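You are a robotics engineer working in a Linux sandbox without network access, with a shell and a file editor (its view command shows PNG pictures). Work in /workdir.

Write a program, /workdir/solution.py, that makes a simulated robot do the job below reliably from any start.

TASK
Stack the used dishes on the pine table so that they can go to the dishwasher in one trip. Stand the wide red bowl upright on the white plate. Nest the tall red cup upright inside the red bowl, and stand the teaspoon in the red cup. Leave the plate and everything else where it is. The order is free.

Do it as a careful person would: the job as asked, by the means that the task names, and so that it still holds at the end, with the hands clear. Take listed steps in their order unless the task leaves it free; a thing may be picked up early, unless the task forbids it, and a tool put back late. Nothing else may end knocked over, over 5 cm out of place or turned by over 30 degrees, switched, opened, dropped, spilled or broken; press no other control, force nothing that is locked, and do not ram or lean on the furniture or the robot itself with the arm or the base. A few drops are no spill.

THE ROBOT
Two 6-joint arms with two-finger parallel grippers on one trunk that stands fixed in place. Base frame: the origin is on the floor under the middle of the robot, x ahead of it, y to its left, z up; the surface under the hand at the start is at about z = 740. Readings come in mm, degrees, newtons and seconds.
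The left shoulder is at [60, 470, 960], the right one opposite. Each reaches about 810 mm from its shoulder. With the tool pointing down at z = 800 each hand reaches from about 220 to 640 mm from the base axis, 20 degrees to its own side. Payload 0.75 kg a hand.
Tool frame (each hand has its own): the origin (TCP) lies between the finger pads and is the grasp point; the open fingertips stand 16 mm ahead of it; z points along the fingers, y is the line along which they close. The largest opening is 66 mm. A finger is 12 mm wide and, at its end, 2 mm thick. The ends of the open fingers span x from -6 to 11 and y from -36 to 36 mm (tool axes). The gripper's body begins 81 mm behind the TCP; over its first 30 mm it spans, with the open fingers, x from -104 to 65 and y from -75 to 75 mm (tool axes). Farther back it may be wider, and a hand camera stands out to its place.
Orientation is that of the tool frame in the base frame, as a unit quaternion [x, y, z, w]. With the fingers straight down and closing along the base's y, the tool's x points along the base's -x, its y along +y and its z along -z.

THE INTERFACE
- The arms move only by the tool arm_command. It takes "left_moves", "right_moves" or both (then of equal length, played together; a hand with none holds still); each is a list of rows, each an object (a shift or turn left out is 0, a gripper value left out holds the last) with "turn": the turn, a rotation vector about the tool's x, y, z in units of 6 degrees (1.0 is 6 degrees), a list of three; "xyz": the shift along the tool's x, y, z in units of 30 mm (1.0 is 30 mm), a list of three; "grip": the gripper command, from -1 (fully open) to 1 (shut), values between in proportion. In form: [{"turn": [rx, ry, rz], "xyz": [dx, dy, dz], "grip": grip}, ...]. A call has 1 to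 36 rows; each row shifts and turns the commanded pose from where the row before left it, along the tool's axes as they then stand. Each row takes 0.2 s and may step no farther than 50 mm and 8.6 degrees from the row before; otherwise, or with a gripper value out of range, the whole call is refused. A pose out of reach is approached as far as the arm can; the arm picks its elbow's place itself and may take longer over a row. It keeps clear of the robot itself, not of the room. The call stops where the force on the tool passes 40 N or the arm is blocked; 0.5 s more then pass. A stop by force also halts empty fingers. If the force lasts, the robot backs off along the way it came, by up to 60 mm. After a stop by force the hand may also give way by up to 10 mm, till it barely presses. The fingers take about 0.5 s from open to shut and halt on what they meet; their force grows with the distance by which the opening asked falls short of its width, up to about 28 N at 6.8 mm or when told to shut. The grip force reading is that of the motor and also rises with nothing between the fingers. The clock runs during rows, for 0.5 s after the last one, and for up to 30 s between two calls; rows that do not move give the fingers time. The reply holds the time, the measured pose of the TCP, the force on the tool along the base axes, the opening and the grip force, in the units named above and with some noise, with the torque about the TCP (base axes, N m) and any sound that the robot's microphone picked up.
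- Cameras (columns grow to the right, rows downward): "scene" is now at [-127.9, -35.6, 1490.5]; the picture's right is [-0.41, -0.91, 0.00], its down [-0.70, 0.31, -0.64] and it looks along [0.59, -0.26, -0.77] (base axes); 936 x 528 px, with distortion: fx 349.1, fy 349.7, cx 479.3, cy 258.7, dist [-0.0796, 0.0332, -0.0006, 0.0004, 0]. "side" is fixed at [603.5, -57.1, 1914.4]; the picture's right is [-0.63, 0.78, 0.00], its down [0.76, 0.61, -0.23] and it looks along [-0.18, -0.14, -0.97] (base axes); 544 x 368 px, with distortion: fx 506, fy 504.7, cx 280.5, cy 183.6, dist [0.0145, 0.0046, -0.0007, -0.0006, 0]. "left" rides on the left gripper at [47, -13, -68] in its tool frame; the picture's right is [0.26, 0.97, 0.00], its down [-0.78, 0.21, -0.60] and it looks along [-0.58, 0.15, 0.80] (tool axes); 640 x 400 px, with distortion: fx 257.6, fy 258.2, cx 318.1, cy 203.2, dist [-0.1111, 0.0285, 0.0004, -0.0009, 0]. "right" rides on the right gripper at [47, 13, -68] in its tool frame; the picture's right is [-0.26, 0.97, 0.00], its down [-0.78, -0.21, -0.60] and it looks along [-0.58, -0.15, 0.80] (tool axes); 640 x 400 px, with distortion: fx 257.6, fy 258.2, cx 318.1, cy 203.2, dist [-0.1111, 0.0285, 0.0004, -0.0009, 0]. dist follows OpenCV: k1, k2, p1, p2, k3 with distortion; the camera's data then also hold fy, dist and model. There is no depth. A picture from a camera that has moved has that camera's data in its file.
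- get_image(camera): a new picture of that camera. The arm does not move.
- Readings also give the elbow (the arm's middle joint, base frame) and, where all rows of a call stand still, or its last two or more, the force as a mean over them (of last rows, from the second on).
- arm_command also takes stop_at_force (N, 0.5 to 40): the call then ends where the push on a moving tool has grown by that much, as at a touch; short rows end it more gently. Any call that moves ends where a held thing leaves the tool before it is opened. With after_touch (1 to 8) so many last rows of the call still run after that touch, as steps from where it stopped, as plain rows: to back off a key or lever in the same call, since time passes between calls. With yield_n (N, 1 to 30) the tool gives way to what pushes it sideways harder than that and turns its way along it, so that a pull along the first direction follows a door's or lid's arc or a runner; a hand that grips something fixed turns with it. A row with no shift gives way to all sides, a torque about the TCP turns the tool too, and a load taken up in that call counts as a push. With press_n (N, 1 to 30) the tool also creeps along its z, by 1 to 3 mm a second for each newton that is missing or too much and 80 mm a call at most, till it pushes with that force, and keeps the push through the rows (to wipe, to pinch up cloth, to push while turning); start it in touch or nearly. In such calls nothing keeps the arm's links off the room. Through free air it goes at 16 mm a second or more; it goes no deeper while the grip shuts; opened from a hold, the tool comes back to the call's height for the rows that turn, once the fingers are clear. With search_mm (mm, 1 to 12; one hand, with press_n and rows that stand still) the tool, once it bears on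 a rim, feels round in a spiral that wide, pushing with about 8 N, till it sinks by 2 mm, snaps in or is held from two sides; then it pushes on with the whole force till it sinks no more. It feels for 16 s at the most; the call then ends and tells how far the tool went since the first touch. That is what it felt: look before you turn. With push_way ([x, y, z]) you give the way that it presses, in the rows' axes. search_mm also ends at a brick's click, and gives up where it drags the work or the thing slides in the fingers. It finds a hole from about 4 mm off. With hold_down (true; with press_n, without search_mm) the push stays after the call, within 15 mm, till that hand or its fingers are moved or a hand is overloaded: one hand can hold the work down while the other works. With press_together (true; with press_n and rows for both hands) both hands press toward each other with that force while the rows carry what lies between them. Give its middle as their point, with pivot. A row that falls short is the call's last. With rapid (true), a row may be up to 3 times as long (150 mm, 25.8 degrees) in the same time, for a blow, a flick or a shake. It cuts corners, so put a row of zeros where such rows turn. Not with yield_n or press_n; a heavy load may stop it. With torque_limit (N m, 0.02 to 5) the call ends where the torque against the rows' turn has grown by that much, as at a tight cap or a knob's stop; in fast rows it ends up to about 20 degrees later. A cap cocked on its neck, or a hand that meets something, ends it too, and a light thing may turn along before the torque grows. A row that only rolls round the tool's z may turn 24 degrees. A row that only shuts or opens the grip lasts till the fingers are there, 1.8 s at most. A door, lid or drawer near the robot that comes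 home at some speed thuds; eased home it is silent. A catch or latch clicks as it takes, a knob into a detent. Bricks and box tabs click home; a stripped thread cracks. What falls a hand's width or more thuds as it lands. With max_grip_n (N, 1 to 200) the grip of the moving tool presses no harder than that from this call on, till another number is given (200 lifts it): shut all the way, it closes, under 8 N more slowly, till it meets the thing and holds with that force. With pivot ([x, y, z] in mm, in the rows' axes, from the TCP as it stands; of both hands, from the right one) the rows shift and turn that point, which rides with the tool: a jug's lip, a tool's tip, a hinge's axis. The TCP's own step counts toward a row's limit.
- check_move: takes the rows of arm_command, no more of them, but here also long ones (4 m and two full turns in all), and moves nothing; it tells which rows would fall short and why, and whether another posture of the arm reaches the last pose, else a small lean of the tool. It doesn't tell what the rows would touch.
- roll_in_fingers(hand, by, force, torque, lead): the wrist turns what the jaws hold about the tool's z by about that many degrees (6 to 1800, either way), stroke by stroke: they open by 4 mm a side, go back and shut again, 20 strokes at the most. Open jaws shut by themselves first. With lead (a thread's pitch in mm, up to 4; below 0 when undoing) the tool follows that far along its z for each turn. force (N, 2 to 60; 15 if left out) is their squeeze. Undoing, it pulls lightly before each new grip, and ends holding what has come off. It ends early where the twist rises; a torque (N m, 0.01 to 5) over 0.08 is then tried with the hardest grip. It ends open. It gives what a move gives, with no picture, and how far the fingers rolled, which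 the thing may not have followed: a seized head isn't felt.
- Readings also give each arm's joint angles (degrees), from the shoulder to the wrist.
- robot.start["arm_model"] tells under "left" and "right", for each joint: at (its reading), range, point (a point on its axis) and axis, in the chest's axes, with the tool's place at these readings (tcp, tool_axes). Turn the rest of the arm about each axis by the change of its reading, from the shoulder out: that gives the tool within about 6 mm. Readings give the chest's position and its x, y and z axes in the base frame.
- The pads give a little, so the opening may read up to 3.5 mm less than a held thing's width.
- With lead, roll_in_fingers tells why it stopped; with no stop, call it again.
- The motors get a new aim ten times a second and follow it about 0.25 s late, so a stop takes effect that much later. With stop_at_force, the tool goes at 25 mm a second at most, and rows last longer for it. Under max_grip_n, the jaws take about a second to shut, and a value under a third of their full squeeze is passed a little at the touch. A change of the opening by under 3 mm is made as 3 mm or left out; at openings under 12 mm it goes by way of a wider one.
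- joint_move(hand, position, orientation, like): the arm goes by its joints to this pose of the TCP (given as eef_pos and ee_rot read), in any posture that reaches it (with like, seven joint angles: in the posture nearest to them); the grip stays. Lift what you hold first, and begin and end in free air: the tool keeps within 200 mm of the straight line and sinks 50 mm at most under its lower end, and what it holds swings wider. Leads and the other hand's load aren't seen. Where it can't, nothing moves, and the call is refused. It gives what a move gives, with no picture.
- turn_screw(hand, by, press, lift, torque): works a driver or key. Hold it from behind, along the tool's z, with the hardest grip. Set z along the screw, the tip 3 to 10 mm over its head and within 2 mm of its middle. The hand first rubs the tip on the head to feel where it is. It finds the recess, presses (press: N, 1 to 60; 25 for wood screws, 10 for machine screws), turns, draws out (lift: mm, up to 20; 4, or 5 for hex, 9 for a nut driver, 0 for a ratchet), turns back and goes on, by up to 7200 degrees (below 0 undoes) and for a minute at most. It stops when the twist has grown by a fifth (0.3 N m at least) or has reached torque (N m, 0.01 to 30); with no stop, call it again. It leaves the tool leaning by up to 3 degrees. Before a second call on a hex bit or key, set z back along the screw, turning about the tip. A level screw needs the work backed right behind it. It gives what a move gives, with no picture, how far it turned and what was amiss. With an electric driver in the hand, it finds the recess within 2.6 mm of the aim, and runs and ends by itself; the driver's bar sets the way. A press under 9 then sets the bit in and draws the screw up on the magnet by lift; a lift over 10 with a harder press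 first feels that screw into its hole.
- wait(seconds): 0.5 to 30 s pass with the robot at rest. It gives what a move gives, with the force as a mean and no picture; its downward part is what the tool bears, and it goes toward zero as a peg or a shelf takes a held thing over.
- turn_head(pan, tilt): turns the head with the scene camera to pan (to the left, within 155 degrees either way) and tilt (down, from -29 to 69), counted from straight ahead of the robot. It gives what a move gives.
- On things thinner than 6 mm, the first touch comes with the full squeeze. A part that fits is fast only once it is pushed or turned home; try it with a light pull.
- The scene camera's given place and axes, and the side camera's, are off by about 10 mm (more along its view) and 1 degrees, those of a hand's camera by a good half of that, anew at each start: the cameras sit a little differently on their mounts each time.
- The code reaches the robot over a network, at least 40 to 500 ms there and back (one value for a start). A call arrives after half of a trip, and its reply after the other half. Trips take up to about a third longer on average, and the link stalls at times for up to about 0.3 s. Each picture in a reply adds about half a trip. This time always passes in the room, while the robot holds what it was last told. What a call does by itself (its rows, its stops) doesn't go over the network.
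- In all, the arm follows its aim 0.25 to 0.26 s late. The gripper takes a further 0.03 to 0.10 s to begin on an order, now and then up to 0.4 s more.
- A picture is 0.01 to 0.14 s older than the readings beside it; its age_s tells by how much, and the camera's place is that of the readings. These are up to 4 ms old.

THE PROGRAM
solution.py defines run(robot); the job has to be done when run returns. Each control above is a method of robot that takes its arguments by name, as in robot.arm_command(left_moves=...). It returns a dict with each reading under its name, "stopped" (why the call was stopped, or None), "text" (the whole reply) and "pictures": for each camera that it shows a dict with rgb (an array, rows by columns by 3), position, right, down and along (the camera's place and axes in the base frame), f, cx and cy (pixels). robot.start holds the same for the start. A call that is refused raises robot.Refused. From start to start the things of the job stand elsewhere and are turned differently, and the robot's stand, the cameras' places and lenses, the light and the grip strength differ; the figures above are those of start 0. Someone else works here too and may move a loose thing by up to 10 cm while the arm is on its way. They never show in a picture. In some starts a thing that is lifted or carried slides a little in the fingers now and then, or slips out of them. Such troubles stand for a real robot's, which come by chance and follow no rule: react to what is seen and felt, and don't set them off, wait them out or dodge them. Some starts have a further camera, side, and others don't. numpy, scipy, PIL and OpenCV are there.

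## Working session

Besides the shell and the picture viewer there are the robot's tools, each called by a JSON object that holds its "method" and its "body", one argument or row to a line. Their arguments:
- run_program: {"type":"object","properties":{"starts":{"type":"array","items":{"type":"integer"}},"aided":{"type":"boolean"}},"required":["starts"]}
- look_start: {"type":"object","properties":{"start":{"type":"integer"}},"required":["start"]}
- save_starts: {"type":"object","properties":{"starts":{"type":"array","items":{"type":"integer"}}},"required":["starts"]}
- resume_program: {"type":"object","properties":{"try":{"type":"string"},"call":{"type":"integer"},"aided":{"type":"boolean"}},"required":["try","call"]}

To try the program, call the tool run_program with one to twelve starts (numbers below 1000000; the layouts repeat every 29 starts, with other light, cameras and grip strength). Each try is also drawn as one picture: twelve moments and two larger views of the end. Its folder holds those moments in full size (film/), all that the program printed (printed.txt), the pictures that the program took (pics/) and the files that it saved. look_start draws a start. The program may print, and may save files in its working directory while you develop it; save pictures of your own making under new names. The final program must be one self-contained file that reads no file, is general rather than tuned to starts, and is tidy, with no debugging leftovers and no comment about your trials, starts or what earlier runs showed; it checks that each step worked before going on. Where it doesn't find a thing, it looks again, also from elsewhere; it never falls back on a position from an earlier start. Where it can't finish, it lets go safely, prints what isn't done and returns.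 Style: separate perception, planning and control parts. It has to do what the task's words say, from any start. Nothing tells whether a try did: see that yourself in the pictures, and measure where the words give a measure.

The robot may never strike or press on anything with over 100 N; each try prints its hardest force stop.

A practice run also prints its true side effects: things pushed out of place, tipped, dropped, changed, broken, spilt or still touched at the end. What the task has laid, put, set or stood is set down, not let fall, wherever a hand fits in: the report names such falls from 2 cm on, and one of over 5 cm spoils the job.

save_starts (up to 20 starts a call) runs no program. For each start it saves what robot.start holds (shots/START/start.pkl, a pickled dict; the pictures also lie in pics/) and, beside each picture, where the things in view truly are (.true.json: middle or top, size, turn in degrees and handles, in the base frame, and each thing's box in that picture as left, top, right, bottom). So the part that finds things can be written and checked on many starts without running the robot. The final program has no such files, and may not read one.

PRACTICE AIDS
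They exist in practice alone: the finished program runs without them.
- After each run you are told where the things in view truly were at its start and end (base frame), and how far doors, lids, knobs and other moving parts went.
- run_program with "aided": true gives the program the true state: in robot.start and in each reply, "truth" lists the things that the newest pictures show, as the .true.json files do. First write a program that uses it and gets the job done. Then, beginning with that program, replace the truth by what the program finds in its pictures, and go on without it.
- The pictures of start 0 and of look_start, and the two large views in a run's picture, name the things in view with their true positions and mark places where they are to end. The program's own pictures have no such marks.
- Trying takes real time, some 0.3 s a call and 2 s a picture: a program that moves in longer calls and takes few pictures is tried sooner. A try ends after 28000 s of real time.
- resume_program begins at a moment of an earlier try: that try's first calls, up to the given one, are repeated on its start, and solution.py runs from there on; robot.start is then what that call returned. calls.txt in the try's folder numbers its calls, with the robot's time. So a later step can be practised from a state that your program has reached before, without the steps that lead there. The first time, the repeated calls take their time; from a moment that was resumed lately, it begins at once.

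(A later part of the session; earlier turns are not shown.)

```bash
cd /workdir && cat src/p5_job.py
```

```text
# ======================================================================================
# The job
# ======================================================================================

ROUNDS = 20  # the most steps that are tried, repeats included
SPOON_SEEN = 0.28  # the least likeness that counts as a sight of the spoon
STEPS = {BOWL: "standing the bowl on the plate", CUP: "nesting the cup upright in the bowl"}
LAST_GAP = 11.0  # at this height over its seat a dish is centred for the last time


class Job:
    def __init__(self, robot):
        self.body = Body(robot)
        self.rig, self.arms = self.body.rig, self.body.arms
        self.planner = Planner(self.rig)
        self.scene = Scene()
        self.load = None
        self.table_votes, self.table = 0, None
        self.refuted = []  # poses at which a close look showed no spoon
        self.head = None  # where the scene camera is, once the cameras are calibrated
        self.spoon_let_go = False

    def work(self):
        """Look, do the next step that is not done, and so on until all are done."""
        setbacks = 0
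        for _ in range(ROUNDS):
            self.planner.variety = min(3.0 * max(setbacks - 1, 0), 9)
            try:
                self.withdraw()
                if self.head is None:
                    self.calibrate()
                views = self.survey()
                if not self.scene.seated(BOWL):
                    self.move_dish(BOWL)
                elif not self.scene.seated(CUP):
                    self.move_dish(CUP)
                elif self.locate_spoon(views):
                    self.move_spoon()
                else:
                    self.withdraw()
                    print("Done: the bowl is on the plate, the cup in the bowl and the spoon in the cup.")
                    return
                setbacks = 0
            except (Trouble, self.body.robot.Refused) as trouble:
                print(f"Trying again: {trouble}")
                setbacks += 1
        self.give_up()

    def give_up(self):
        for attempt in range(4):
            try:
                if attempt and self.load:
                    self.let_go()
                self.withdraw()
                break
            except (Trouble, self.body.robot.Refused) as trouble:
                print(f"Could not withdraw: {trouble}")
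        missing = [step for shape, step in STEPS.items() if not self.scene.seated(shape)]
        print("Not done: " + "; ".join(missing + ["standing the spoon in the cup."]))

    def let_go(self):
        """Lower what is held straight down until it rests on something, and open the hand."""
        arm = self.arms[self.load.side]
        for _ in range(15):
            if arm.touch_down() < 5:
                break
        arm.grip(OPENING[CUP])
        self.load = None

    # ---- Holding ---------------------------------------------------------------------

    def take_hold(self, load):
        """Shut the fingers; unless they plainly meet a rim or the spoon's edges, open them again on the spot."""
        arm = self.arms[load.side]
        opening, self.load = arm.opening, load
        arm.grip(0)
        if not (arm.pinches() and (THINNEST if load.shape else EDGEWISE) < arm.opening < THICKEST):
            arm.grip(opening)
            self.load = None
            raise Trouble(f"the {load.side} hand has no good grip")

    def holds(self):
        """Whether the load is in the hand. A thin thing may sink into the pads, so in doubt the cameras decide."""
        shape, arm = self.load.shape, self.arms[self.load.side]
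        if arm.pinches():
            return True
        if shape is None:
            return find_held_spoon(self.look(), arm.pose, self.load.grip)[1] > 2 * SPOON_SEEN
        return shape in self.see_dishes(self.look()) and shape.distance(carry(self.load.grip, PINCH[None]))[0] < 6

    def check_hold(self):
        if not self.holds():
            raise Trouble(f"the {self.load.side} hand has lost its load")

    # ---- Moving about ----------------------------------------------------------------

    def travel(self, side, joints, pace=FAST, load=None):
        arm = self.arms[side]
        start = arm.command - arm.trim
        if not np.allclose(joints, start, atol=1):
            path = self.planner.travel(side, start, joints, self.scene, arm.opening, self.arms[other_side(side)].joints, load)
            arm.trim = SAG
            arm.follow(path, pace)
        if load is None:
            arm.renew_command()

    def withdraw(self):
        """Set down whatever is held and bring both arms home with open hands, the lower one first."""
        self.part_hands()
        if self.load and (self.load.shape is None or self.holds()):  # the spoon may be there unseen
            self.put_aside()
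        self.load = None
        for side in sorted(SIDES, key=lambda side: self.arms[side].pose[2, 3]):
            self.travel(side, self.planner.home(side))
            if self.arms[side].opening < FULL_OPENING - 3:
                self.arms[side].grip(FULL_OPENING)

    def part_hands(self):
        """If the hands are close together, draw back each one that holds nothing."""
        for side, arm in self.arms.items():
            if self.planner.apart(side, arm.joints, self.arms[other_side(side)].joints) < 25:
                if not (self.load and self.load.side == side):
                    arm.back_off()

    def watch(self, plan, target, start):
        """Bring the free hand to where it sees the place of the work."""
        side = other_side(plan.side)
        sweep = np.r_[[self.arms[plan.side].joints], plan.sweep[::3], plan.sweep[-1:]]
        self.travel(side, self.planner.lookout(side, self.arms[side].joints, target, sweep, self.scene, self.head, [target, start]))

    # ---- Looking ---------------------------------------------------------------------

    def look(self, cameras=("scene", *SIDES)):
        return [self.body.look(camera) for camera in cameras]

    def see_dishes(self, views, needed=(), insist=True):
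        """Bring the dishes in the scene up to date; the needed ones should be in sight."""
        held = None
        if self.load and self.load.shape:
            tool = self.arms[self.load.side].pose
            held = Dish(self.load.shape, tool @ inverse(self.load.grip), (6, 6, 5))
        found = find_dishes(self.rig, views, self.scene.dishes, held, needed)
        self.scene.dishes.update(found)
        if held and held.shape in found:
            self.load.grip = inverse(found[held.shape].pose) @ self.arms[self.load.side].pose
        for shape in needed:
            if insist and shape not in found:
                raise Trouble(f"the {shape.name} is not in sight")
        return found

    def calibrate(self):
        """Learn where the hands and cameras truly are, from several views of the dishes."""
        for pan in (0, 25, -25):
            self.body.turn_head(pan, HEAD_TILT)
            overview = self.body.look("scene")
            if len(self.see_dishes([overview])) == 3:
                break
        if len(self.scene.dishes) < 2:
            raise Trouble("the dishes are not in sight")
        middle = np.mean([dish.foot for dish in self.scene.dishes.values()], 0) + 40 * Z
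        views = [overview]
        for side, arm in self.arms.items():
            used = []
            for _ in range(3):
                if used:
                    self.travel(side, self.planner.new_viewpoint(side, middle, used, self.scene, self.arms[other_side(side)].joints))
                used.append(arm.joints)
                views.append(self.body.look(side))
                displacement, contrast = find_mount(views[-1], arm.kinematics.forward(arm.joints), arm.opening)
                if contrast > 0.35:
                    self.rig.learn_mount(side, displacement)
                dishes = list(self.scene.dishes.values())
                fitted, _ = self.rig.fit([overview, views[-1]], dishes, True, [np.zeros(3), self.rig.aim(views[-1], dishes)])
                self.scene.dishes = {dish.shape: dish for dish in fitted}
            self.travel(side, self.planner.home(side))
        for view in views:
            self.rig.place(view)
        self.table_votes = witnesses(views[1:], FLOOR_PLAN, self.scene.dishes.values())
        self.head = overview.eye

    def other_views(self):
        """Fresh views from other places, one after the other; both hands stay at home between them."""
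        middle = np.array([450, 0, TABLE_Z + 40])
        used = {side: [self.planner.home(side)] for side in SIDES}
        for side, across in zip(SIDES * 3, (150, -150, -50, 50, 300, -300)):
            used[side].append(self.planner.new_viewpoint(side, middle + across * Y, used[side], self.scene,
                                                         self.arms[other_side(side)].joints))
            self.travel(side, used[side][-1])
            view = self.body.look(side)
            self.travel(side, self.planner.home(side))
            yield view

    def survey(self):
        """Find the dishes, the table and the other things on it. Returns the views."""
        views = self.look()
        elsewhere = self.other_views()
        while len(self.see_dishes(views, (PLATE, BOWL, CUP), insist=False)) < 3:
            views.append(next(elsewhere, None))
            if views[-1] is None:
                raise Trouble("not all dishes are in sight")
        dishes = self.scene.dishes.values()
        self.table_votes = self.table_votes + witnesses(views, FLOOR_PLAN, dishes)
        self.table = find_table(*self.table_votes)
        self.scene.clutter = find_clutter(views, self.table, dishes)
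        self.scene.spots = FLOOR_PLAN[::4, ::4][(self.table[::4, ::4] > 90) & (FLOOR_PLAN[::4, ::4, 0] < 650)]
        return views

    def locate_spoon(self, views):
        """Find the spoon. Returns true if it lies on the table, false if it stands in the cup."""
        if self.spoon_let_go and self.spoon_stands():
            return False
        self.spoon_let_go = False
        elsewhere = self.other_views()
        while views[-1] is not None:
            self.scene.spoon, score = find_spoon(views, self.table, self.refuted)
            if score > 2.1 * SPOON_SEEN:
                return True
            if len(views) == 3 and self.spoon_stands():
                return False
            views.append(next(elsewhere, None))
        raise Trouble("the spoon is not in sight")

    def spoon_stands(self):
        """Look into the cup from above."""
        for side, joints in self.planner.views_into(self.scene.dishes[CUP], self.scene):
            self.travel(side, joints)
            views = self.look(("scene", side))
            cup = self.see_dishes(views, [CUP])[CUP]
            self.travel(side, self.planner.home(side))
            cover = floor_cover(views[1], cup)
            if cover is not None and cover > 0.1:
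                return True
        return False

    # ---- Dishes ----------------------------------------------------------------------

    def move_dish(self, shape):
        if shape is BOWL and self.scene.rests_in(CUP, BOWL):
            return self.move_aside(CUP)
        dish, seat = self.scene.dishes[shape], self.scene.seat(shape)
        plan = self.planner.dish_transfer(dish, seat, self.scene)
        if plan is None:
            return self.move_aside(shape)
        self.watch(plan, seat + 0.6 * shape.height * Z, dish.foot + 40 * Z)
        self.take_dish(shape, plan)
        self.seat_dish(shape, plan.goal @ plan.grip)

    def move_aside(self, shape):
        """Stand a dish on the table where either hand can take it."""
        dish = self.scene.dishes[shape]
        spots = self.planner.free_spots(shape, self.scene.without(shape), 40)[::5]
        plan = self.planner.dish_transfer(dish, spots, self.scene)
        if plan is None:
            raise Trouble(f"no hand can take the {shape.name}")
        self.watch(plan, plan.goal[:3, 3] + 0.6 * shape.height * Z, dish.foot + 40 * Z)
        self.take_dish(shape, plan)
        self.stand_dish(plan.goal[:3, 3], plan.goal @ plan.grip)

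    def take_dish(self, shape, plan):
        arm, pose = self.arms[plan.side], self.scene.dishes[shape].pose

        def checked(tolerance):
            dish = self.see_dishes(self.look(("scene", plan.side)), [shape])[shape]
            if dish.moved_from(pose) > tolerance:
                raise Trouble(f"the {shape.name} has moved")
            return dish.pose

        self.travel(plan.side, self.rig.joints_for(plan.side, pose @ plan.standoff))
        pose = checked(20)
        arm.grip(OPENING[shape])
        arm.reach(pose @ plan.standoff, tolerance=4)
        arm.reach(pose @ plan.grip, tolerance=3.5)
        pose = checked(10)
        arm.settle(pose @ plan.grip, tolerance=3)
        self.take_hold(Load(plan.side, shape, inverse(pose) @ arm.pose))
        arm.reach(shift(20 * Z) @ arm.pose, tolerance=6)

    def carry_dish(self, pose):
        arm, other = self.arms[self.load.side], self.arms[other_side(self.load.side)]
        start = arm.pose @ inverse(self.load.grip)
        arm.follow(self.planner.carry_route(self.load, start, pose, self.scene, other.joints), STEADY)

    def seat_dish(self, shape, aim):
        """Carry the held dish over its support, looking again at every stop, and set it down."""
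        support, arm = SUPPORT[shape], self.arms[self.load.side]
        for stop in range(10):
            self.check_hold()
            dish = self.see_dishes(self.look(), [shape, support])[shape]
            if support in SUPPORT and not self.scene.seated(support):
                raise Trouble(f"the {support.name} has left its place")
            seat = self.scene.seat(shape)
            aside, height = np.hypot(*(dish.foot - seat)[:2]), (dish.foot - seat)[2]
            far = aside > 18 or dish.tilt > 15
            goal = self.planner.dish_landing(self.load, seat, self.scene, aim, HOVER[shape] if far else 0)
            aim = goal @ self.load.grip
            if far:
                self.carry_dish(shift(HOVER[shape] * Z) @ goal)
            elif height > LAST_GAP + 6 or max(aside, dish.tilt) > 1.5 + 0.1 * PLAY[shape] + 0.3 * max(stop - 4, 0):
                if height > 3 * LAST_GAP:
                    arm.reach(shift(height * Z) @ aim, tolerance=4)
                arm.reach(shift(max(height / 4, LAST_GAP) * Z) @ aim, tolerance=1.5)
            elif support is PLATE:
                return self.set_dish_down(goal)
            else:  # a press on the bowl's sloping wall would tip it
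                arm.reach(shift(min(2 + 2 * aside - height, 0) * Z) @ arm.pose, CREEP, tries=2)
                return self.release_dish()
        raise Trouble(f"the {shape.name} does not come to rest over the {support.name}")

    def set_dish_down(self, goal):
        """Lower the held dish by feel onto something flat."""
        shape, arm = self.load.shape, self.arms[self.load.side]
        for slack in (4, 6, 9):
            arm.touch_down()
            self.check_hold()
            dish = self.see_dishes(self.look(), [shape])[shape]
            if dish.foot[2] - goal[2, 3] < slack:
                return self.release_dish()
        raise Trouble(f"the {shape.name} does not go down")

    def release_dish(self):
        shape, grip, arm = self.load.shape, self.load.grip, self.arms[self.load.side]
        arm.grip(OPENING[shape])
        self.load = None
        arm.rise_to(arm.pose @ inverse(grip) @ shift(APPROACH * rim_way(shape, grip)) @ grip)

    def put_aside(self):
        """Set the held thing down on a free part of the table."""
        side, shape, arm = self.load.side, self.load.shape, self.arms[self.load.side]
        self.travel(other_side(side), self.planner.home(other_side(side)))
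        if shape:
            return self.stand_dish(self.planner.free_spots(shape, self.scene.without(shape), 60), arm.pose)
        goal = self.planner.table_landing(self.load, self.scene, arm.pose)
        if goal is None:
            return self.let_go()
        self.lay_spoon(goal)

    def stand_dish(self, spots, aim):
        """Stand the held dish on the table, at the spot that keeps the tool nearest to its aim."""
        shape, arm = self.load.shape, self.arms[self.load.side]
        for height in (30, 10):
            self.check_hold()
            self.see_dishes(self.look(), [shape], insist=False)
            goal = self.planner.dish_landing(self.load, spots, self.scene, aim, height)
            aim = goal @ self.load.grip
            if height > 10:
                self.carry_dish(shift(height * Z) @ goal)
            arm.reach(shift(height * Z) @ aim, tolerance=3)
        self.set_dish_down(goal)

    # ---- The spoon -------------------------------------------------------------------

    def move_spoon(self):
        insertions = {side: self.planner.insertions(side, self.scene) for side in SIDES}
        plan = self.planner.spoon_pickup(self.scene, insertions)
        if plan is not None:
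            self.take_spoon(plan)
            onward = self.hand_over(insertions[other_side(plan.side)])
            self.watch(onward, self.scene.dishes[CUP].foot + CUP.height * Z, self.scene.dishes[CUP].foot + 240 * Z)
            self.stand_spoon(onward.goal)
            return
        plan = self.planner.spoon_relocation(self.scene, insertions)
        if plan is None:
            self.refuted.append(self.scene.spoon)
            raise Trouble("no hand can take the spoon")
        self.take_spoon(plan)
        self.lay_spoon(plan.goal)

    def take_spoon(self, plan):
        arm = self.arms[plan.side]
        self.travel(plan.side, self.rig.joints_for(plan.side, self.scene.spoon @ plan.standoff))
        views = self.look([plan.side])
        pose, score = refine_spoon(views, self.scene.spoon, 21)
        if score < max(SPOON_SEEN, refine_spoon(views, turned_round(self.scene.spoon), 21)[1]):
            self.refuted.append(self.scene.spoon)
            raise Trouble("the spoon does not lie as it seemed to")
        if self.planner.table_merit(plan.side, (pose @ plan.grip)[None], self.scene) < -4:
            raise Trouble("the spoon has moved")
        arm.grip(40)
        arm.reach(shift(14 * Z) @ pose @ plan.grip, tolerance=3)
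        pose, score = refine_spoon(self.look([plan.side]), pose, 3)
        if score < SPOON_SEEN / 2:
            raise Trouble("the spoon has moved")
        arm.grip(SPOON_OPENING)
        arm.reach(shift(8 * Z) @ pose @ plan.grip, tolerance=3)
        arm.touch_down()
        arm.ease_off()
        self.take_hold(Load(plan.side, None, plan.grip))
        arm.line(shift(45 * Z) @ arm.pose, SLOW)
        self.check_hold()

    def carry_spoon(self, pose):
        side = self.load.side
        self.travel(side, self.rig.joints_for(side, pose @ self.load.grip), STEADY, self.load)

    def lay_spoon(self, goal):
        arm, grip = self.arms[self.load.side], self.load.grip
        self.carry_spoon(shift(45 * Z) @ goal)
        arm.reach(shift(12 * Z) @ goal @ grip, tolerance=4)
        arm.touch_down()
        arm.ease_off()
        arm.grip(SPOON_OPENING)
        self.load = None
        arm.rise_to(shift(50 * Z) @ arm.pose)

    def seen_grip(self, views):
        """The way in which the hand is seen to hold the spoon, or else the way in which it last did."""
        seen, score = find_held_spoon(views, self.arms[self.load.side].pose, self.load.grip)
        return seen if score > SPOON_SEEN else self.load.grip

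    def hand_over(self, insertions):
        """Pass the spoon to the other hand, which takes it by the handle. Returns that hand's plan."""
        giver, taker = self.arms[self.load.side], self.arms[other_side(self.load.side)]
        pose, plan = self.planner.handover(self.load, giver.pose @ inverse(self.load.grip), insertions, self.scene)
        if plan is None:
            raise Trouble("the spoon cannot be handed over")
        self.carry_spoon(pose)
        self.check_hold()
        taker.grip(HANDOVER_OPENING)
        self.travel(taker.side, self.rig.joints_for(taker.side, giver.pose @ inverse(self.load.grip) @ plan.standoff))
        self.check_hold()
        self.load.grip = self.seen_grip(self.look())
        if giver.opening < EDGEWISE or hands_gap(self.load.grip, plan.grip) < 6:
            raise Trouble("the spoon has shifted in the fingers")
        pose = giver.pose @ inverse(self.load.grip)
        taker.reach(pose @ plan.standoff, tolerance=4)
        taker.reach(pose @ plan.grip, tolerance=2.5)
        taker.grip(0)
        if not (taker.pinches() and taker.opening < THICKEST):
            raise Trouble(f"the {taker.side} hand has missed the handle")
        self.load = Load(taker.side, None, inverse(pose) @ taker.pose)
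        giver.back_off()
        self.check_hold()
        self.load.grip = self.seen_grip(self.look())
        return plan

    def spoon_landing(self):
        """Look at the cup and at how the spoon hangs. Returns its grip and where to let it go."""
        side, arm = self.load.side, self.arms[self.load.side]
        views = self.look()
        self.see_dishes(views, [CUP])
        if not (self.scene.seated(BOWL) and self.scene.seated(CUP)):
            raise Trouble("the stack has been disturbed")
        for grip in (self.seen_grip([view for view in views if view.camera != side]), self.load.grip):
            goal = self.planner.cup_landing(replace(self.load, grip=grip), self.scene, arm.pose)
            if goal is not None:
                return grip, goal
        raise Trouble(f"the {side} hand cannot bring the spoon into the cup")

    def stand_spoon(self, goal):
        """Carry the held spoon over the cup, centre its tip, and lower it in."""
        arm = self.arms[self.load.side]
        self.carry_spoon(over_cup(self.scene.dishes[CUP], goal))
        for _ in range(5):
            self.check_hold()
            grip, goal = self.spoon_landing()
            hover = over_cup(self.scene.dishes[CUP], goal) @ grip
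            miss = np.linalg.norm(np.subtract(*carry(np.array([hover, arm.pose]) @ inverse(grip), SPOON_TIP[None])))
            if miss > 40:
                self.carry_spoon(hover @ inverse(self.load.grip))
                continue
            arm.reach(hover, tolerance=3)
            if miss < 14:
                break
        else:
            raise Trouble("the spoon does not come to rest over the cup")
        self.check_hold()
        self.spoon_let_go = True
        arm.reach(shift(20 * Z) @ goal @ grip, tolerance=2.5)
        arm.reach(goal @ grip, CREEP, tries=2)
        arm.grip(SPOON_RELEASE)
        self.load = None
        arm.rise_to(shift(60 * Z) @ arm.pose)


def run(robot):
    Job(robot).work()
```

```bash
cd /workdir && cat lib.py ed.py t42.py t30.py build.sh brief.sh src/dev.py src/x6.py src/x7.py
```

```text
import sys,pickle,json,time,glob,os
from mont import mont
_src=''.join(open(f).read() for f in sorted(glob.glob('/workdir/src/p[1-9]_*.py')))
open('/tmp/_all.py','w').write(_src)
exec(compile(_src,'/tmp/_all.py','exec'))
np.set_printoptions(suppress=True,precision=1,linewidth=220)
NM={'side plate':PLATE,'red bowl':BOWL,'red cup':CUP}
def start(n): return pickle.load(open(f'/workdir/shots/{n}/start.pkl','rb'))
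def truth(n):
    th={}
    for f in glob.glob(f'/workdir/shots/{n}/pics/*.true.json'):
        for t in json.load(open(f))['things']: th[t['name']]=t
    return th
def readT(r,side):
    T=np.eye(4); T[:3,:3]=Rotation.from_quat(r[side+'_ee_rot']).as_matrix(); T[:3,3]=r[side+'_eef_pos']; return T
def bgr(v): return np.ascontiguousarray(v.image[:,:,::-1].astype(np.uint8))
def dots(im,px,col=(0,255,0),s=1,r=1):
    for p in np.reshape(px,(-1,2)):
        if np.all(np.abs(p)<5000): cv2.circle(im,(int((p[0]+.5)*s*16-8),int((p[1]+.5)*s*16-8)),int(r*16),col,-1,cv2.LINE_AA,4)
SH={s.name:s for s in (PLATE,BOWL,CUP)}
def rundir(n): return sorted(glob.glob(f'/workdir/runs/{int(n):03d}_*'))[0] if str(n).isdigit() else glob.glob(f'/workdir/runs/{n}*')[0]
class Run:
    def __init__(s,n):
        s.dir=rundir(n); d=pickle.load(open(s.dir+'/log.pkl','rb')); s.log=d['log']; s.kin={k:Kinematics(d['model'][k],np.array(d['chest'])) for k in SIDES}
    def rig(s,i):
        r=Rig(s.kin); r.state=s.log[i]['state'].copy(); r.information=s.log[i]['info'].copy(); return r
    def view(s,i):
        l=s.log[i]; v=View(l['cam'],dict(l['pic'],rgb=cv2.imdecode(l['png'],1)[:,:,::-1]),l['q'].get(l['cam'])); s.body(i).place(v); v.n=i; return v
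    def body(s,i):
        import types
        b=Body.__new__(Body); b.rig=s.rig(i); l=s.log[i]
        b.arms={k:types.SimpleNamespace(joints=l['q'][k],opening=l['w'][k],pose=b.rig.hand_pose(k,l['q'][k])) for k in SIDES}; return b
    def groups(s,word='fit'):
        import re
        for line in open(s.dir+'/out.txt'):
            m=re.search(r'   '+word+r" (\[.*?\])",line)
            if m: yield [int(x[1:]) for x in eval(m.group(1))],line
    def truth(s,i): return {t['name'].split()[-1]:t for t in s.log[i]['truth'] or []}
    def draw(s,i,sc=1,over=True):
        l=s.log[i]; v=s.view(i); im=cv2.resize(bgr(v),None,fx=sc,fy=sc,interpolation=cv2.INTER_CUBIC)
        if 'pose' in l and over:
            v.pose=l['pose']
            for n,T in l.get('dishes',[]):
                d=Dish(SH[n],T); dots(im,v.project(carry(T,outline(d.shape,d.local(v.eye))[0][::2])),(0,255,0) if n!='cup' else (255,255,0),sc,.8)
            if l.get('spoon') is not None: dots(im,v.project(carry(l['spoon'],spoon_points())),(255,0,255),sc,.7)
        return im
    def show(s,idx,cols=3,sc=1,out='/workdir/v/a.png',over=True):
        ims=[]
        for i in idx:
            im=s.draw(i,sc,over)
            if s.log[i]['cam']=='scene': im=im[int(40*sc):int(440*sc),int(150*sc):int(790*sc)]
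            ims.append(im)
        mont(ims,cols,1,out,[f"{i} {s.log[i]['cam']} t{s.log[i]['t']:.0f}" for i in idx])
def crop(r,i,point,half,sc,over=True):
    im=r.draw(i,sc,over); v=r.view(i); c=((v.project(np.array(point,float))+.5)*sc).astype(int); h=int(half*sc)
    im=cv2.copyMakeBorder(im,2000,2000,2000,2000,cv2.BORDER_CONSTANT); c=np.clip(c,-1000,3500)+2000
    return im[c[1]-h:c[1]+h,c[0]-h:c[0]+h].copy()
def crops(r,idx,point,half=70,sc=3,cols=3,over=True):
    mont([crop(r,i,point,half,sc,over) for i in idx],cols,1,'/workdir/v/a.png',[f"{i} {r.log[i]['cam']}" for i in idx])
def edit(p,*pairs):
    s=open(p).read()
    for a,b in pairs:
        assert s.count(a)==1,(s.count(a),a)
        s=s.replace(a,b)
    open(p,'w').write(s)
def between(p,a,b,new):
    s=open(p).read(); i=s.index(a); j=s.index(b,i) if b else len(s)
    open(p,'w').write(s[:i]+new+s[j:])
P1,P2,P3,P4,P5=['/workdir/src/'+n for n in ('p1_geometry.py','p2_perception.py','p3_planning.py','p4_control.py','p5_job.py')]
from lib import *
import re
def new(views, tool, grip, pen, trials):
    along = inverse(grip)[:3, 0]
    across = unit(np.cross(along, Y))
    def held(rows):
        return shift(PINCH) @ spin(rows[:, :2] @ [Y, across]) @ shift(rows[:, 2:] @ [along, across, Y] - PINCH) @ inverse(grip)
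    def score(margin):
        return lambda rows: sum(spoon_likeness(view, tool @ held(rows), margin) for view in views) - np.abs(rows) @ pen
    s = score(3.0)(trials)
    row, value = max((climb(score(1.5), trials[k], [1, 1, 2, 1.5, 1], 2) for k in np.argsort(-s)[:3]), key=lambda f: f[1])
    return inverse(held(row[None])[0]), value, row
T = grid(span(24, 3), span(6, 3), span(15, 5), span(12, 3), [0])
cases = []
for d in sorted(glob.glob('runs/028_*') + glob.glob('runs/032_*'))[int(sys.argv[1])::2]:
    r = Run(os.path.basename(d)); off = np.zeros(3)
    for line in open(d + '/out.txt'):
        m = re.search(r"   (spoon|held) (\[.*?\]) (\S+) .*err\[(.*?)\]", line)
        if not m: continue
        idx = [int(x[1:]) for x in eval(m.group(2))]; err = np.array(m.group(4).split(), float)
        if m.group(1) == 'spoon':
            if len(idx) == 3 and np.abs(err).max() < 12: off = err
            continue
        views = [r.view(i) for i in idx]; l = r.log[idx[0]]; t = r.truth(idx[0]).get('teaspoon')
        t0 = time.time(); g, v, row = new(views, l['tool'], l['grip'], [0.004, 0.015, 0.005, 0.005, 0.015], T)
        c = carry(l['tool'] @ inverse(g), np.array([[70, 0, 7.]]))[0]
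        e = c - t['centre'] - off
        print(os.path.basename(d), idx, f'hold {carry(l["grip"], PINCH[None])[0,0]:.0f} old {m.group(3)} {np.linalg.norm(err - off):4.1f} new {v:.2f} {np.linalg.norm(e):4.1f}', e, row, f'{time.time() - t0:.1f}s', flush=True)
from lib import *
for st in range(int(sys.argv[1]),29,2):
    s=start(st); tr=truth(st)
    rig=Rig({k:Kinematics(s['arm_model'][k],np.array(s['chest position'])) for k in SIDES}); P=Planner(rig)
    t=tr['teaspoon']; t0=time.time()
    sc=Scene({sh:Dish(sh,shift([*tr[n]['centre'][:2],740])) for n,sh in NM.items()},lying_spoon([*t['centre'][:2],t['yaw']]),None,grid(np.arange(330,620,40),np.arange(-360,220,40),[740]))
    for sh in (BOWL,CUP): sc.dishes[sh]=Dish(sh,shift(sc.seat(sh)))
    out=f"{st:2d} pl{sc.dishes[PLATE].foot[:2].round()} sp{np.round(t['centre'][:2])} {t['yaw']:5.0f}"
    ins={k:P.insertions(k,sc) for k in SIDES}; out+=f" ins{[round(max([x[2] for x in ins[k]],default=-99)) for k in SIDES]}"
    p=P.spoon_pickup(sc,ins)
    if not p:
        q=P.spoon_relocation(sc,ins)
        if q: sc.spoon=q.goal; out+=f' reloc {q.side[0]} {carry(q.goal,SPOON_MIDDLE[None])[0,:2]}'; p=P.spoon_pickup(sc,ins)
    if p:
        t1=time.time(); pose,o=P.handover(Load(p.side,None,p.grip),sc.spoon,ins[other_side(p.side)],sc)
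        out+=f' | {p.side[0]} m{p.merit:4.1f} lean{angle_between(-p.grip[:3,2],Z):3.0f} at{carry(pose,SPOON_MIDDLE[None])[0]} x{pose[:3,0]} beta{angle_between(o.grip[:3,2],X):.0f} gap{hands_gap(p.grip,o.grip):.0f} fall{carry(o.goal,SPOON_TIP[None])[0,2]-7-sc.dishes[CUP].foot[2]:3.0f} {time.time()-t1:.1f}s'
    else: out+=' | NONE'
    print(out,f'{time.time()-t0:.1f}s',flush=True)
#!/bin/bash
# ./build.sh        -> dev build (logging);   ./build.sh final -> clean program
cd /workdir
if [ "$1" = final ]; then cat src/p[1-9]_*.py > solution.py; else cat src/p[1-9]_*.py $1 src/dev.py > solution.py; fi
python3 -m py_compile solution.py && wc -l solution.py
#!/bin/bash
# ./brief.sh RUN : compact log
for d in runs/$1*; do echo "== $d"; grep -E "TROUBLE|PRINT|grip 0|touch|held|spoon \[|within|move_|real time|Error|put_aside" $d/out.txt | grep -v "PRINT Trying" | cut -c1-${2:-190}; done


# ---------------- development wrapper (not part of the final program) ----------------
import pickle, sys, traceback, time as _time
_run = run
def run(robot):
    np.set_printoptions(suppress=True, precision=1, linewidth=220)
    out = open('out.txt', 'w'); G = globals(); LOG = []; state = {}
    real_print = print
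    def log(*a): real_print(f"[{state['body'].readings['t']:6.1f}]" if 'body' in state else '', *a, file=out, flush=True)
    G['log'] = log
    G['print'] = lambda *a: (real_print(*a), log('PRINT', *a))
    def wrap(owner, name, after=None, before=None):
        f = getattr(owner, name) if not isinstance(owner, dict) else owner[name]
        def g(*a, **k):
            if before: before(*a, **k)
            r = f(*a, **k)
            if after: after(r, *a, **k)
            return r
        if isinstance(owner, dict): owner[name] = g
        else: setattr(owner, name, g)
    wrap(Body, '__init__', after=lambda r, s, *a: state.update(body=s))
    def look(self, camera):
        r = self.robot.get_image(camera=camera); picture = r['pictures'][camera]
        view = View(camera, picture, self.arms[camera].joints if camera in SIDES else None); self.place(view)
        view.n = len(LOG); state['truth'] = r.get('truth')
        pic = {k: v for k, v in picture.items() if k != 'rgb'}
        LOG.append(dict(cam=camera, pic=pic, png=cv2.imencode('.png', np.asarray(picture['rgb'])[:, :, ::-1])[1], q={s: a.joints for s, a in self.arms.items()}, w={s: a.opening for s, a in self.arms.items()},
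                        truth=r.get('truth'), state=self.rig.state.copy(), info=self.rig.information.copy(), t=self.readings['t']))
        return view
    Body.look = look
    def fitted(r, rig, views, dishes, *a, **k):
        tr = {t['name'].split()[-1]: t for t in state.get('truth') or []}
        txt = ''
        for d, c in zip(*r):
            txt += f" | {d.shape.name} {d.foot} t{d.tilt:.1f} {c[0]:.0f}/{c[1]:.0f}"
            if d.shape.name in tr: t = tr[d.shape.name]; txt += f" err{d.pose[:3, 3] + d.pose[:3, 2] * d.shape.height / 2 - t['centre']} T{t.get('tilt')}"
        log('   fit', [(v.camera[0] + str(v.n)) for v in views], 'L' if rig.state is not state.get('old') else '-', txt); state['old'] = rig.state
        for v in views: LOG[v.n].update(pose=v.pose, dishes=[(d.shape.name, d.pose) for d in r[0]], guess=[(d.shape.name, d.pose, d.doubt) for d in dishes])
    wrap(Rig, 'fit', after=fitted)
    def moved(r, arm, way, pace):
        aim = arm.body.rig.hand_pose(arm.side, arm.command - arm.trim); m = inverse(aim) @ arm.pose
        log(f"      {arm.side[0]} pace{pace:.0f} at", arm.pose[:3, 3], 'off', arm.pose[:3, 3] - aim[:3, 3], f"{np.linalg.norm(rotvec_of(m)):.1f}deg", 'F', arm.reading('contact_force'), 'w', arm.opening)
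    wrap(Arm, 'follow', after=moved)
    wrap(Arm, 'grip', after=lambda r, arm, w, **k: log(f"   {arm.side} grip {w} ->", arm.opening, arm.reading('grip_force'), arm.pose[:3, 3], 'F', arm.reading('contact_force')))
    def spoon_txt(pose):
        t = [t for t in state.get('truth') or [] if t['name'] == 'teaspoon']
        c = carry(pose, np.array([[70, 0, 7.]]))[0]
        return f"{c} yaw {np.degrees(np.arctan2(pose[1, 0], pose[0, 0])):.0f} z {carry(pose, spoon_points())[:, 2].min():.0f}" + (f" err{c - t[0]['centre']} T{t[0]['yaw'], t[0]['tilt'], t[0]['foot_top_z']}" if t else '')
    def mark(views, pose):
        for v in views: LOG[v.n].update(spoon=pose, pose=v.pose)
    def found(r, views, *a):
        if r[0] is not None and sys._getframe(2).f_code.co_name not in ('find_spoon', '<genexpr>', '<listcomp>'): log('   spoon', [(v.camera[0] + str(v.n)) for v in views], f'{r[1]:.2f}', spoon_txt(r[0])); mark(views, r[0])
    wrap(G, 'find_spoon', after=found); wrap(G, 'refine_spoon', after=found)
    def heldf(r, views, tool, grip, *a):
        log('   held', [(v.camera[0] + str(v.n)) for v in views], f'{r[1]:.2f}', spoon_txt(tool @ inverse(r[0])), 'change', rotvec_of(grip @ inverse(r[0])), 'hold', carry(r[0], PINCH[None])[0]); mark(views, tool @ inverse(r[0]))
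        for v in views: LOG[v.n].update(tool=tool, grip=grip)
    wrap(G, 'find_held_spoon', after=heldf)
    wrap(G, 'floor_cover', after=lambda r, v, cup: log('   within', [v.camera[0] + str(v.n)], r and round(r, 2), f'off axis {angle_between(v.eye - cup.foot - 146 * Z, Z):.0f}'))
    wrap(Arm, 'touch_down', after=lambda r, arm: log('   touch', arm.pose[:3, 3], arm.reading('contact_force'), 'tips', carry(arm.pose, finger_points(arm.opening))[:, 2].min().round(1)))
    wrap(Trouble, '__init__', before=lambda s, *a: log('TROUBLE', *a))
    for name in [n for n in vars(Job) if callable(vars(Job)[n]) and not n.startswith('_') and n not in ('look', 'travel', 'see_dishes', 'check_hold', 'take_hold', 'holds', 'part_hands', 'seen_grip')]:
        wrap(Job, name, before=lambda s, *a, name=name, **k: log(name, *[getattr(x, 'name', x) for x in a if isinstance(x, (str, Shape, int, float))]))
    if 'dev_hooks' in G: G['dev_hooks'](wrap, log, LOG, state)
    t0 = _time.time()
    try: _run(robot)
    except Exception: log(traceback.format_exc()); real_print('CRASH', traceback.format_exc()[-900:])
    finally:
        log('real time', round(_time.time() - t0), 'pictures', len(LOG))
        pickle.dump(dict(log=LOG, model=robot.start['arm_model'], chest=robot.start['chest position']), open('log.pkl', 'wb'))

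ROUNDS = 10

def dev_hooks(wrap, log, LOG, state):
    def work(self):
        self.withdraw(); self.calibrate(); views = self.survey(); self.locate_spoon(views)
        arm = self.arms['left']; rng = np.random.default_rng(int(self.scene.spoon[0, 3]))
        conds = [(h, o, m) for h in (56., 62., 68., 76.) for o in (0, 3, -3) for m in ('fast', 'slow')]
        def tilt(): return ([t['tilt'] for t in state['truth'] if t['name'] == 'teaspoon'] or [-1])[0]
        for k in rng.permutation(len(conds)):
            hold, off, mode = conds[k]
            try:
                grips = neck_grips(hold, [-22.5, -15, -7.5, 0, 7.5], [0])
                picks = self.planner.picks('left', self.scene, grips)
                if not picks: log('RESULT no picks'); continue
                grip = min((g for _, g in picks), key=lambda g: self.planner.swing('left', arm.pose, (self.scene.spoon @ g)[None])[0])
                self.travel('left', self.rig.joints_for('left', shift(45 * Z) @ self.scene.spoon @ grip)); arm.grip(40)
                views = self.look(['left']); pose, sc = refine_spoon(views, self.scene.spoon, 27); self.scene.spoon = pose
                t0 = tilt()
                if t0 > 100: log('RESULT flipped'); break
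                target = pose @ shift(off * Y) @ grip
                arm.reach(shift(14 * Z) @ target, tolerance=3); arm.grip(SPOON_OPENING)
                arm.reach(shift(8 * Z) @ target, tolerance=2); arm.touch_down(); arm.ease_off()
                pose, sc = refine_spoon(self.look(['left']), pose, 3)
                rel = inverse(pose) @ arm.pose; ws = []
                if mode == 'slow':
                    for f in (10, 16, 200): arm.send([{'grip': 1.0}], max_grip_n=f); ws.append((arm.opening, arm.reading("grip_force")))
                else: arm.grip(0); ws.append((arm.opening, arm.reading("grip_force")))
                self.look(['left']); t1 = tilt()
                arm.line(shift(25 * Z) @ arm.pose, SLOW); w2 = arm.opening; self.look(['left']); t2 = tilt()
                log(f'RESULT {hold:.0f} {mode} off {off:2d} seen {carry(rel, PINCH[None])[0]} roll {90 - angle_between(rel[:3, 1], Z):5.1f} lean {angle_between(grip[:3, 2], X) - 90:.0f} w {ws} up {w2} tilt {t0} -> {t1} -> {t2}')
                arm.reach(shift(8 * Z) @ target, tolerance=3); arm.touch_down(); arm.ease_off()
                arm.grip(SPOON_OPENING); arm.rise_to(shift(45 * Z) @ arm.pose)
            except Trouble as e: log('RESULT trouble', e); arm.grip(40)
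    Job.work = work
```

```bash
cd /workdir; ls runs | tail -20; df -h /workdir | tail -1
```

```text
028_start71
028_start74
029_start13
030_start108
030_start16
030_start22
030_start23
031_start71
032_start114
032_start115
032_start117
032_start118
032_start119
032_start120
032_start121
032_start122
032_start123
032_start124
032_start125
032_start126
/dev/vda        252G  8.1G   74G  10% /
```

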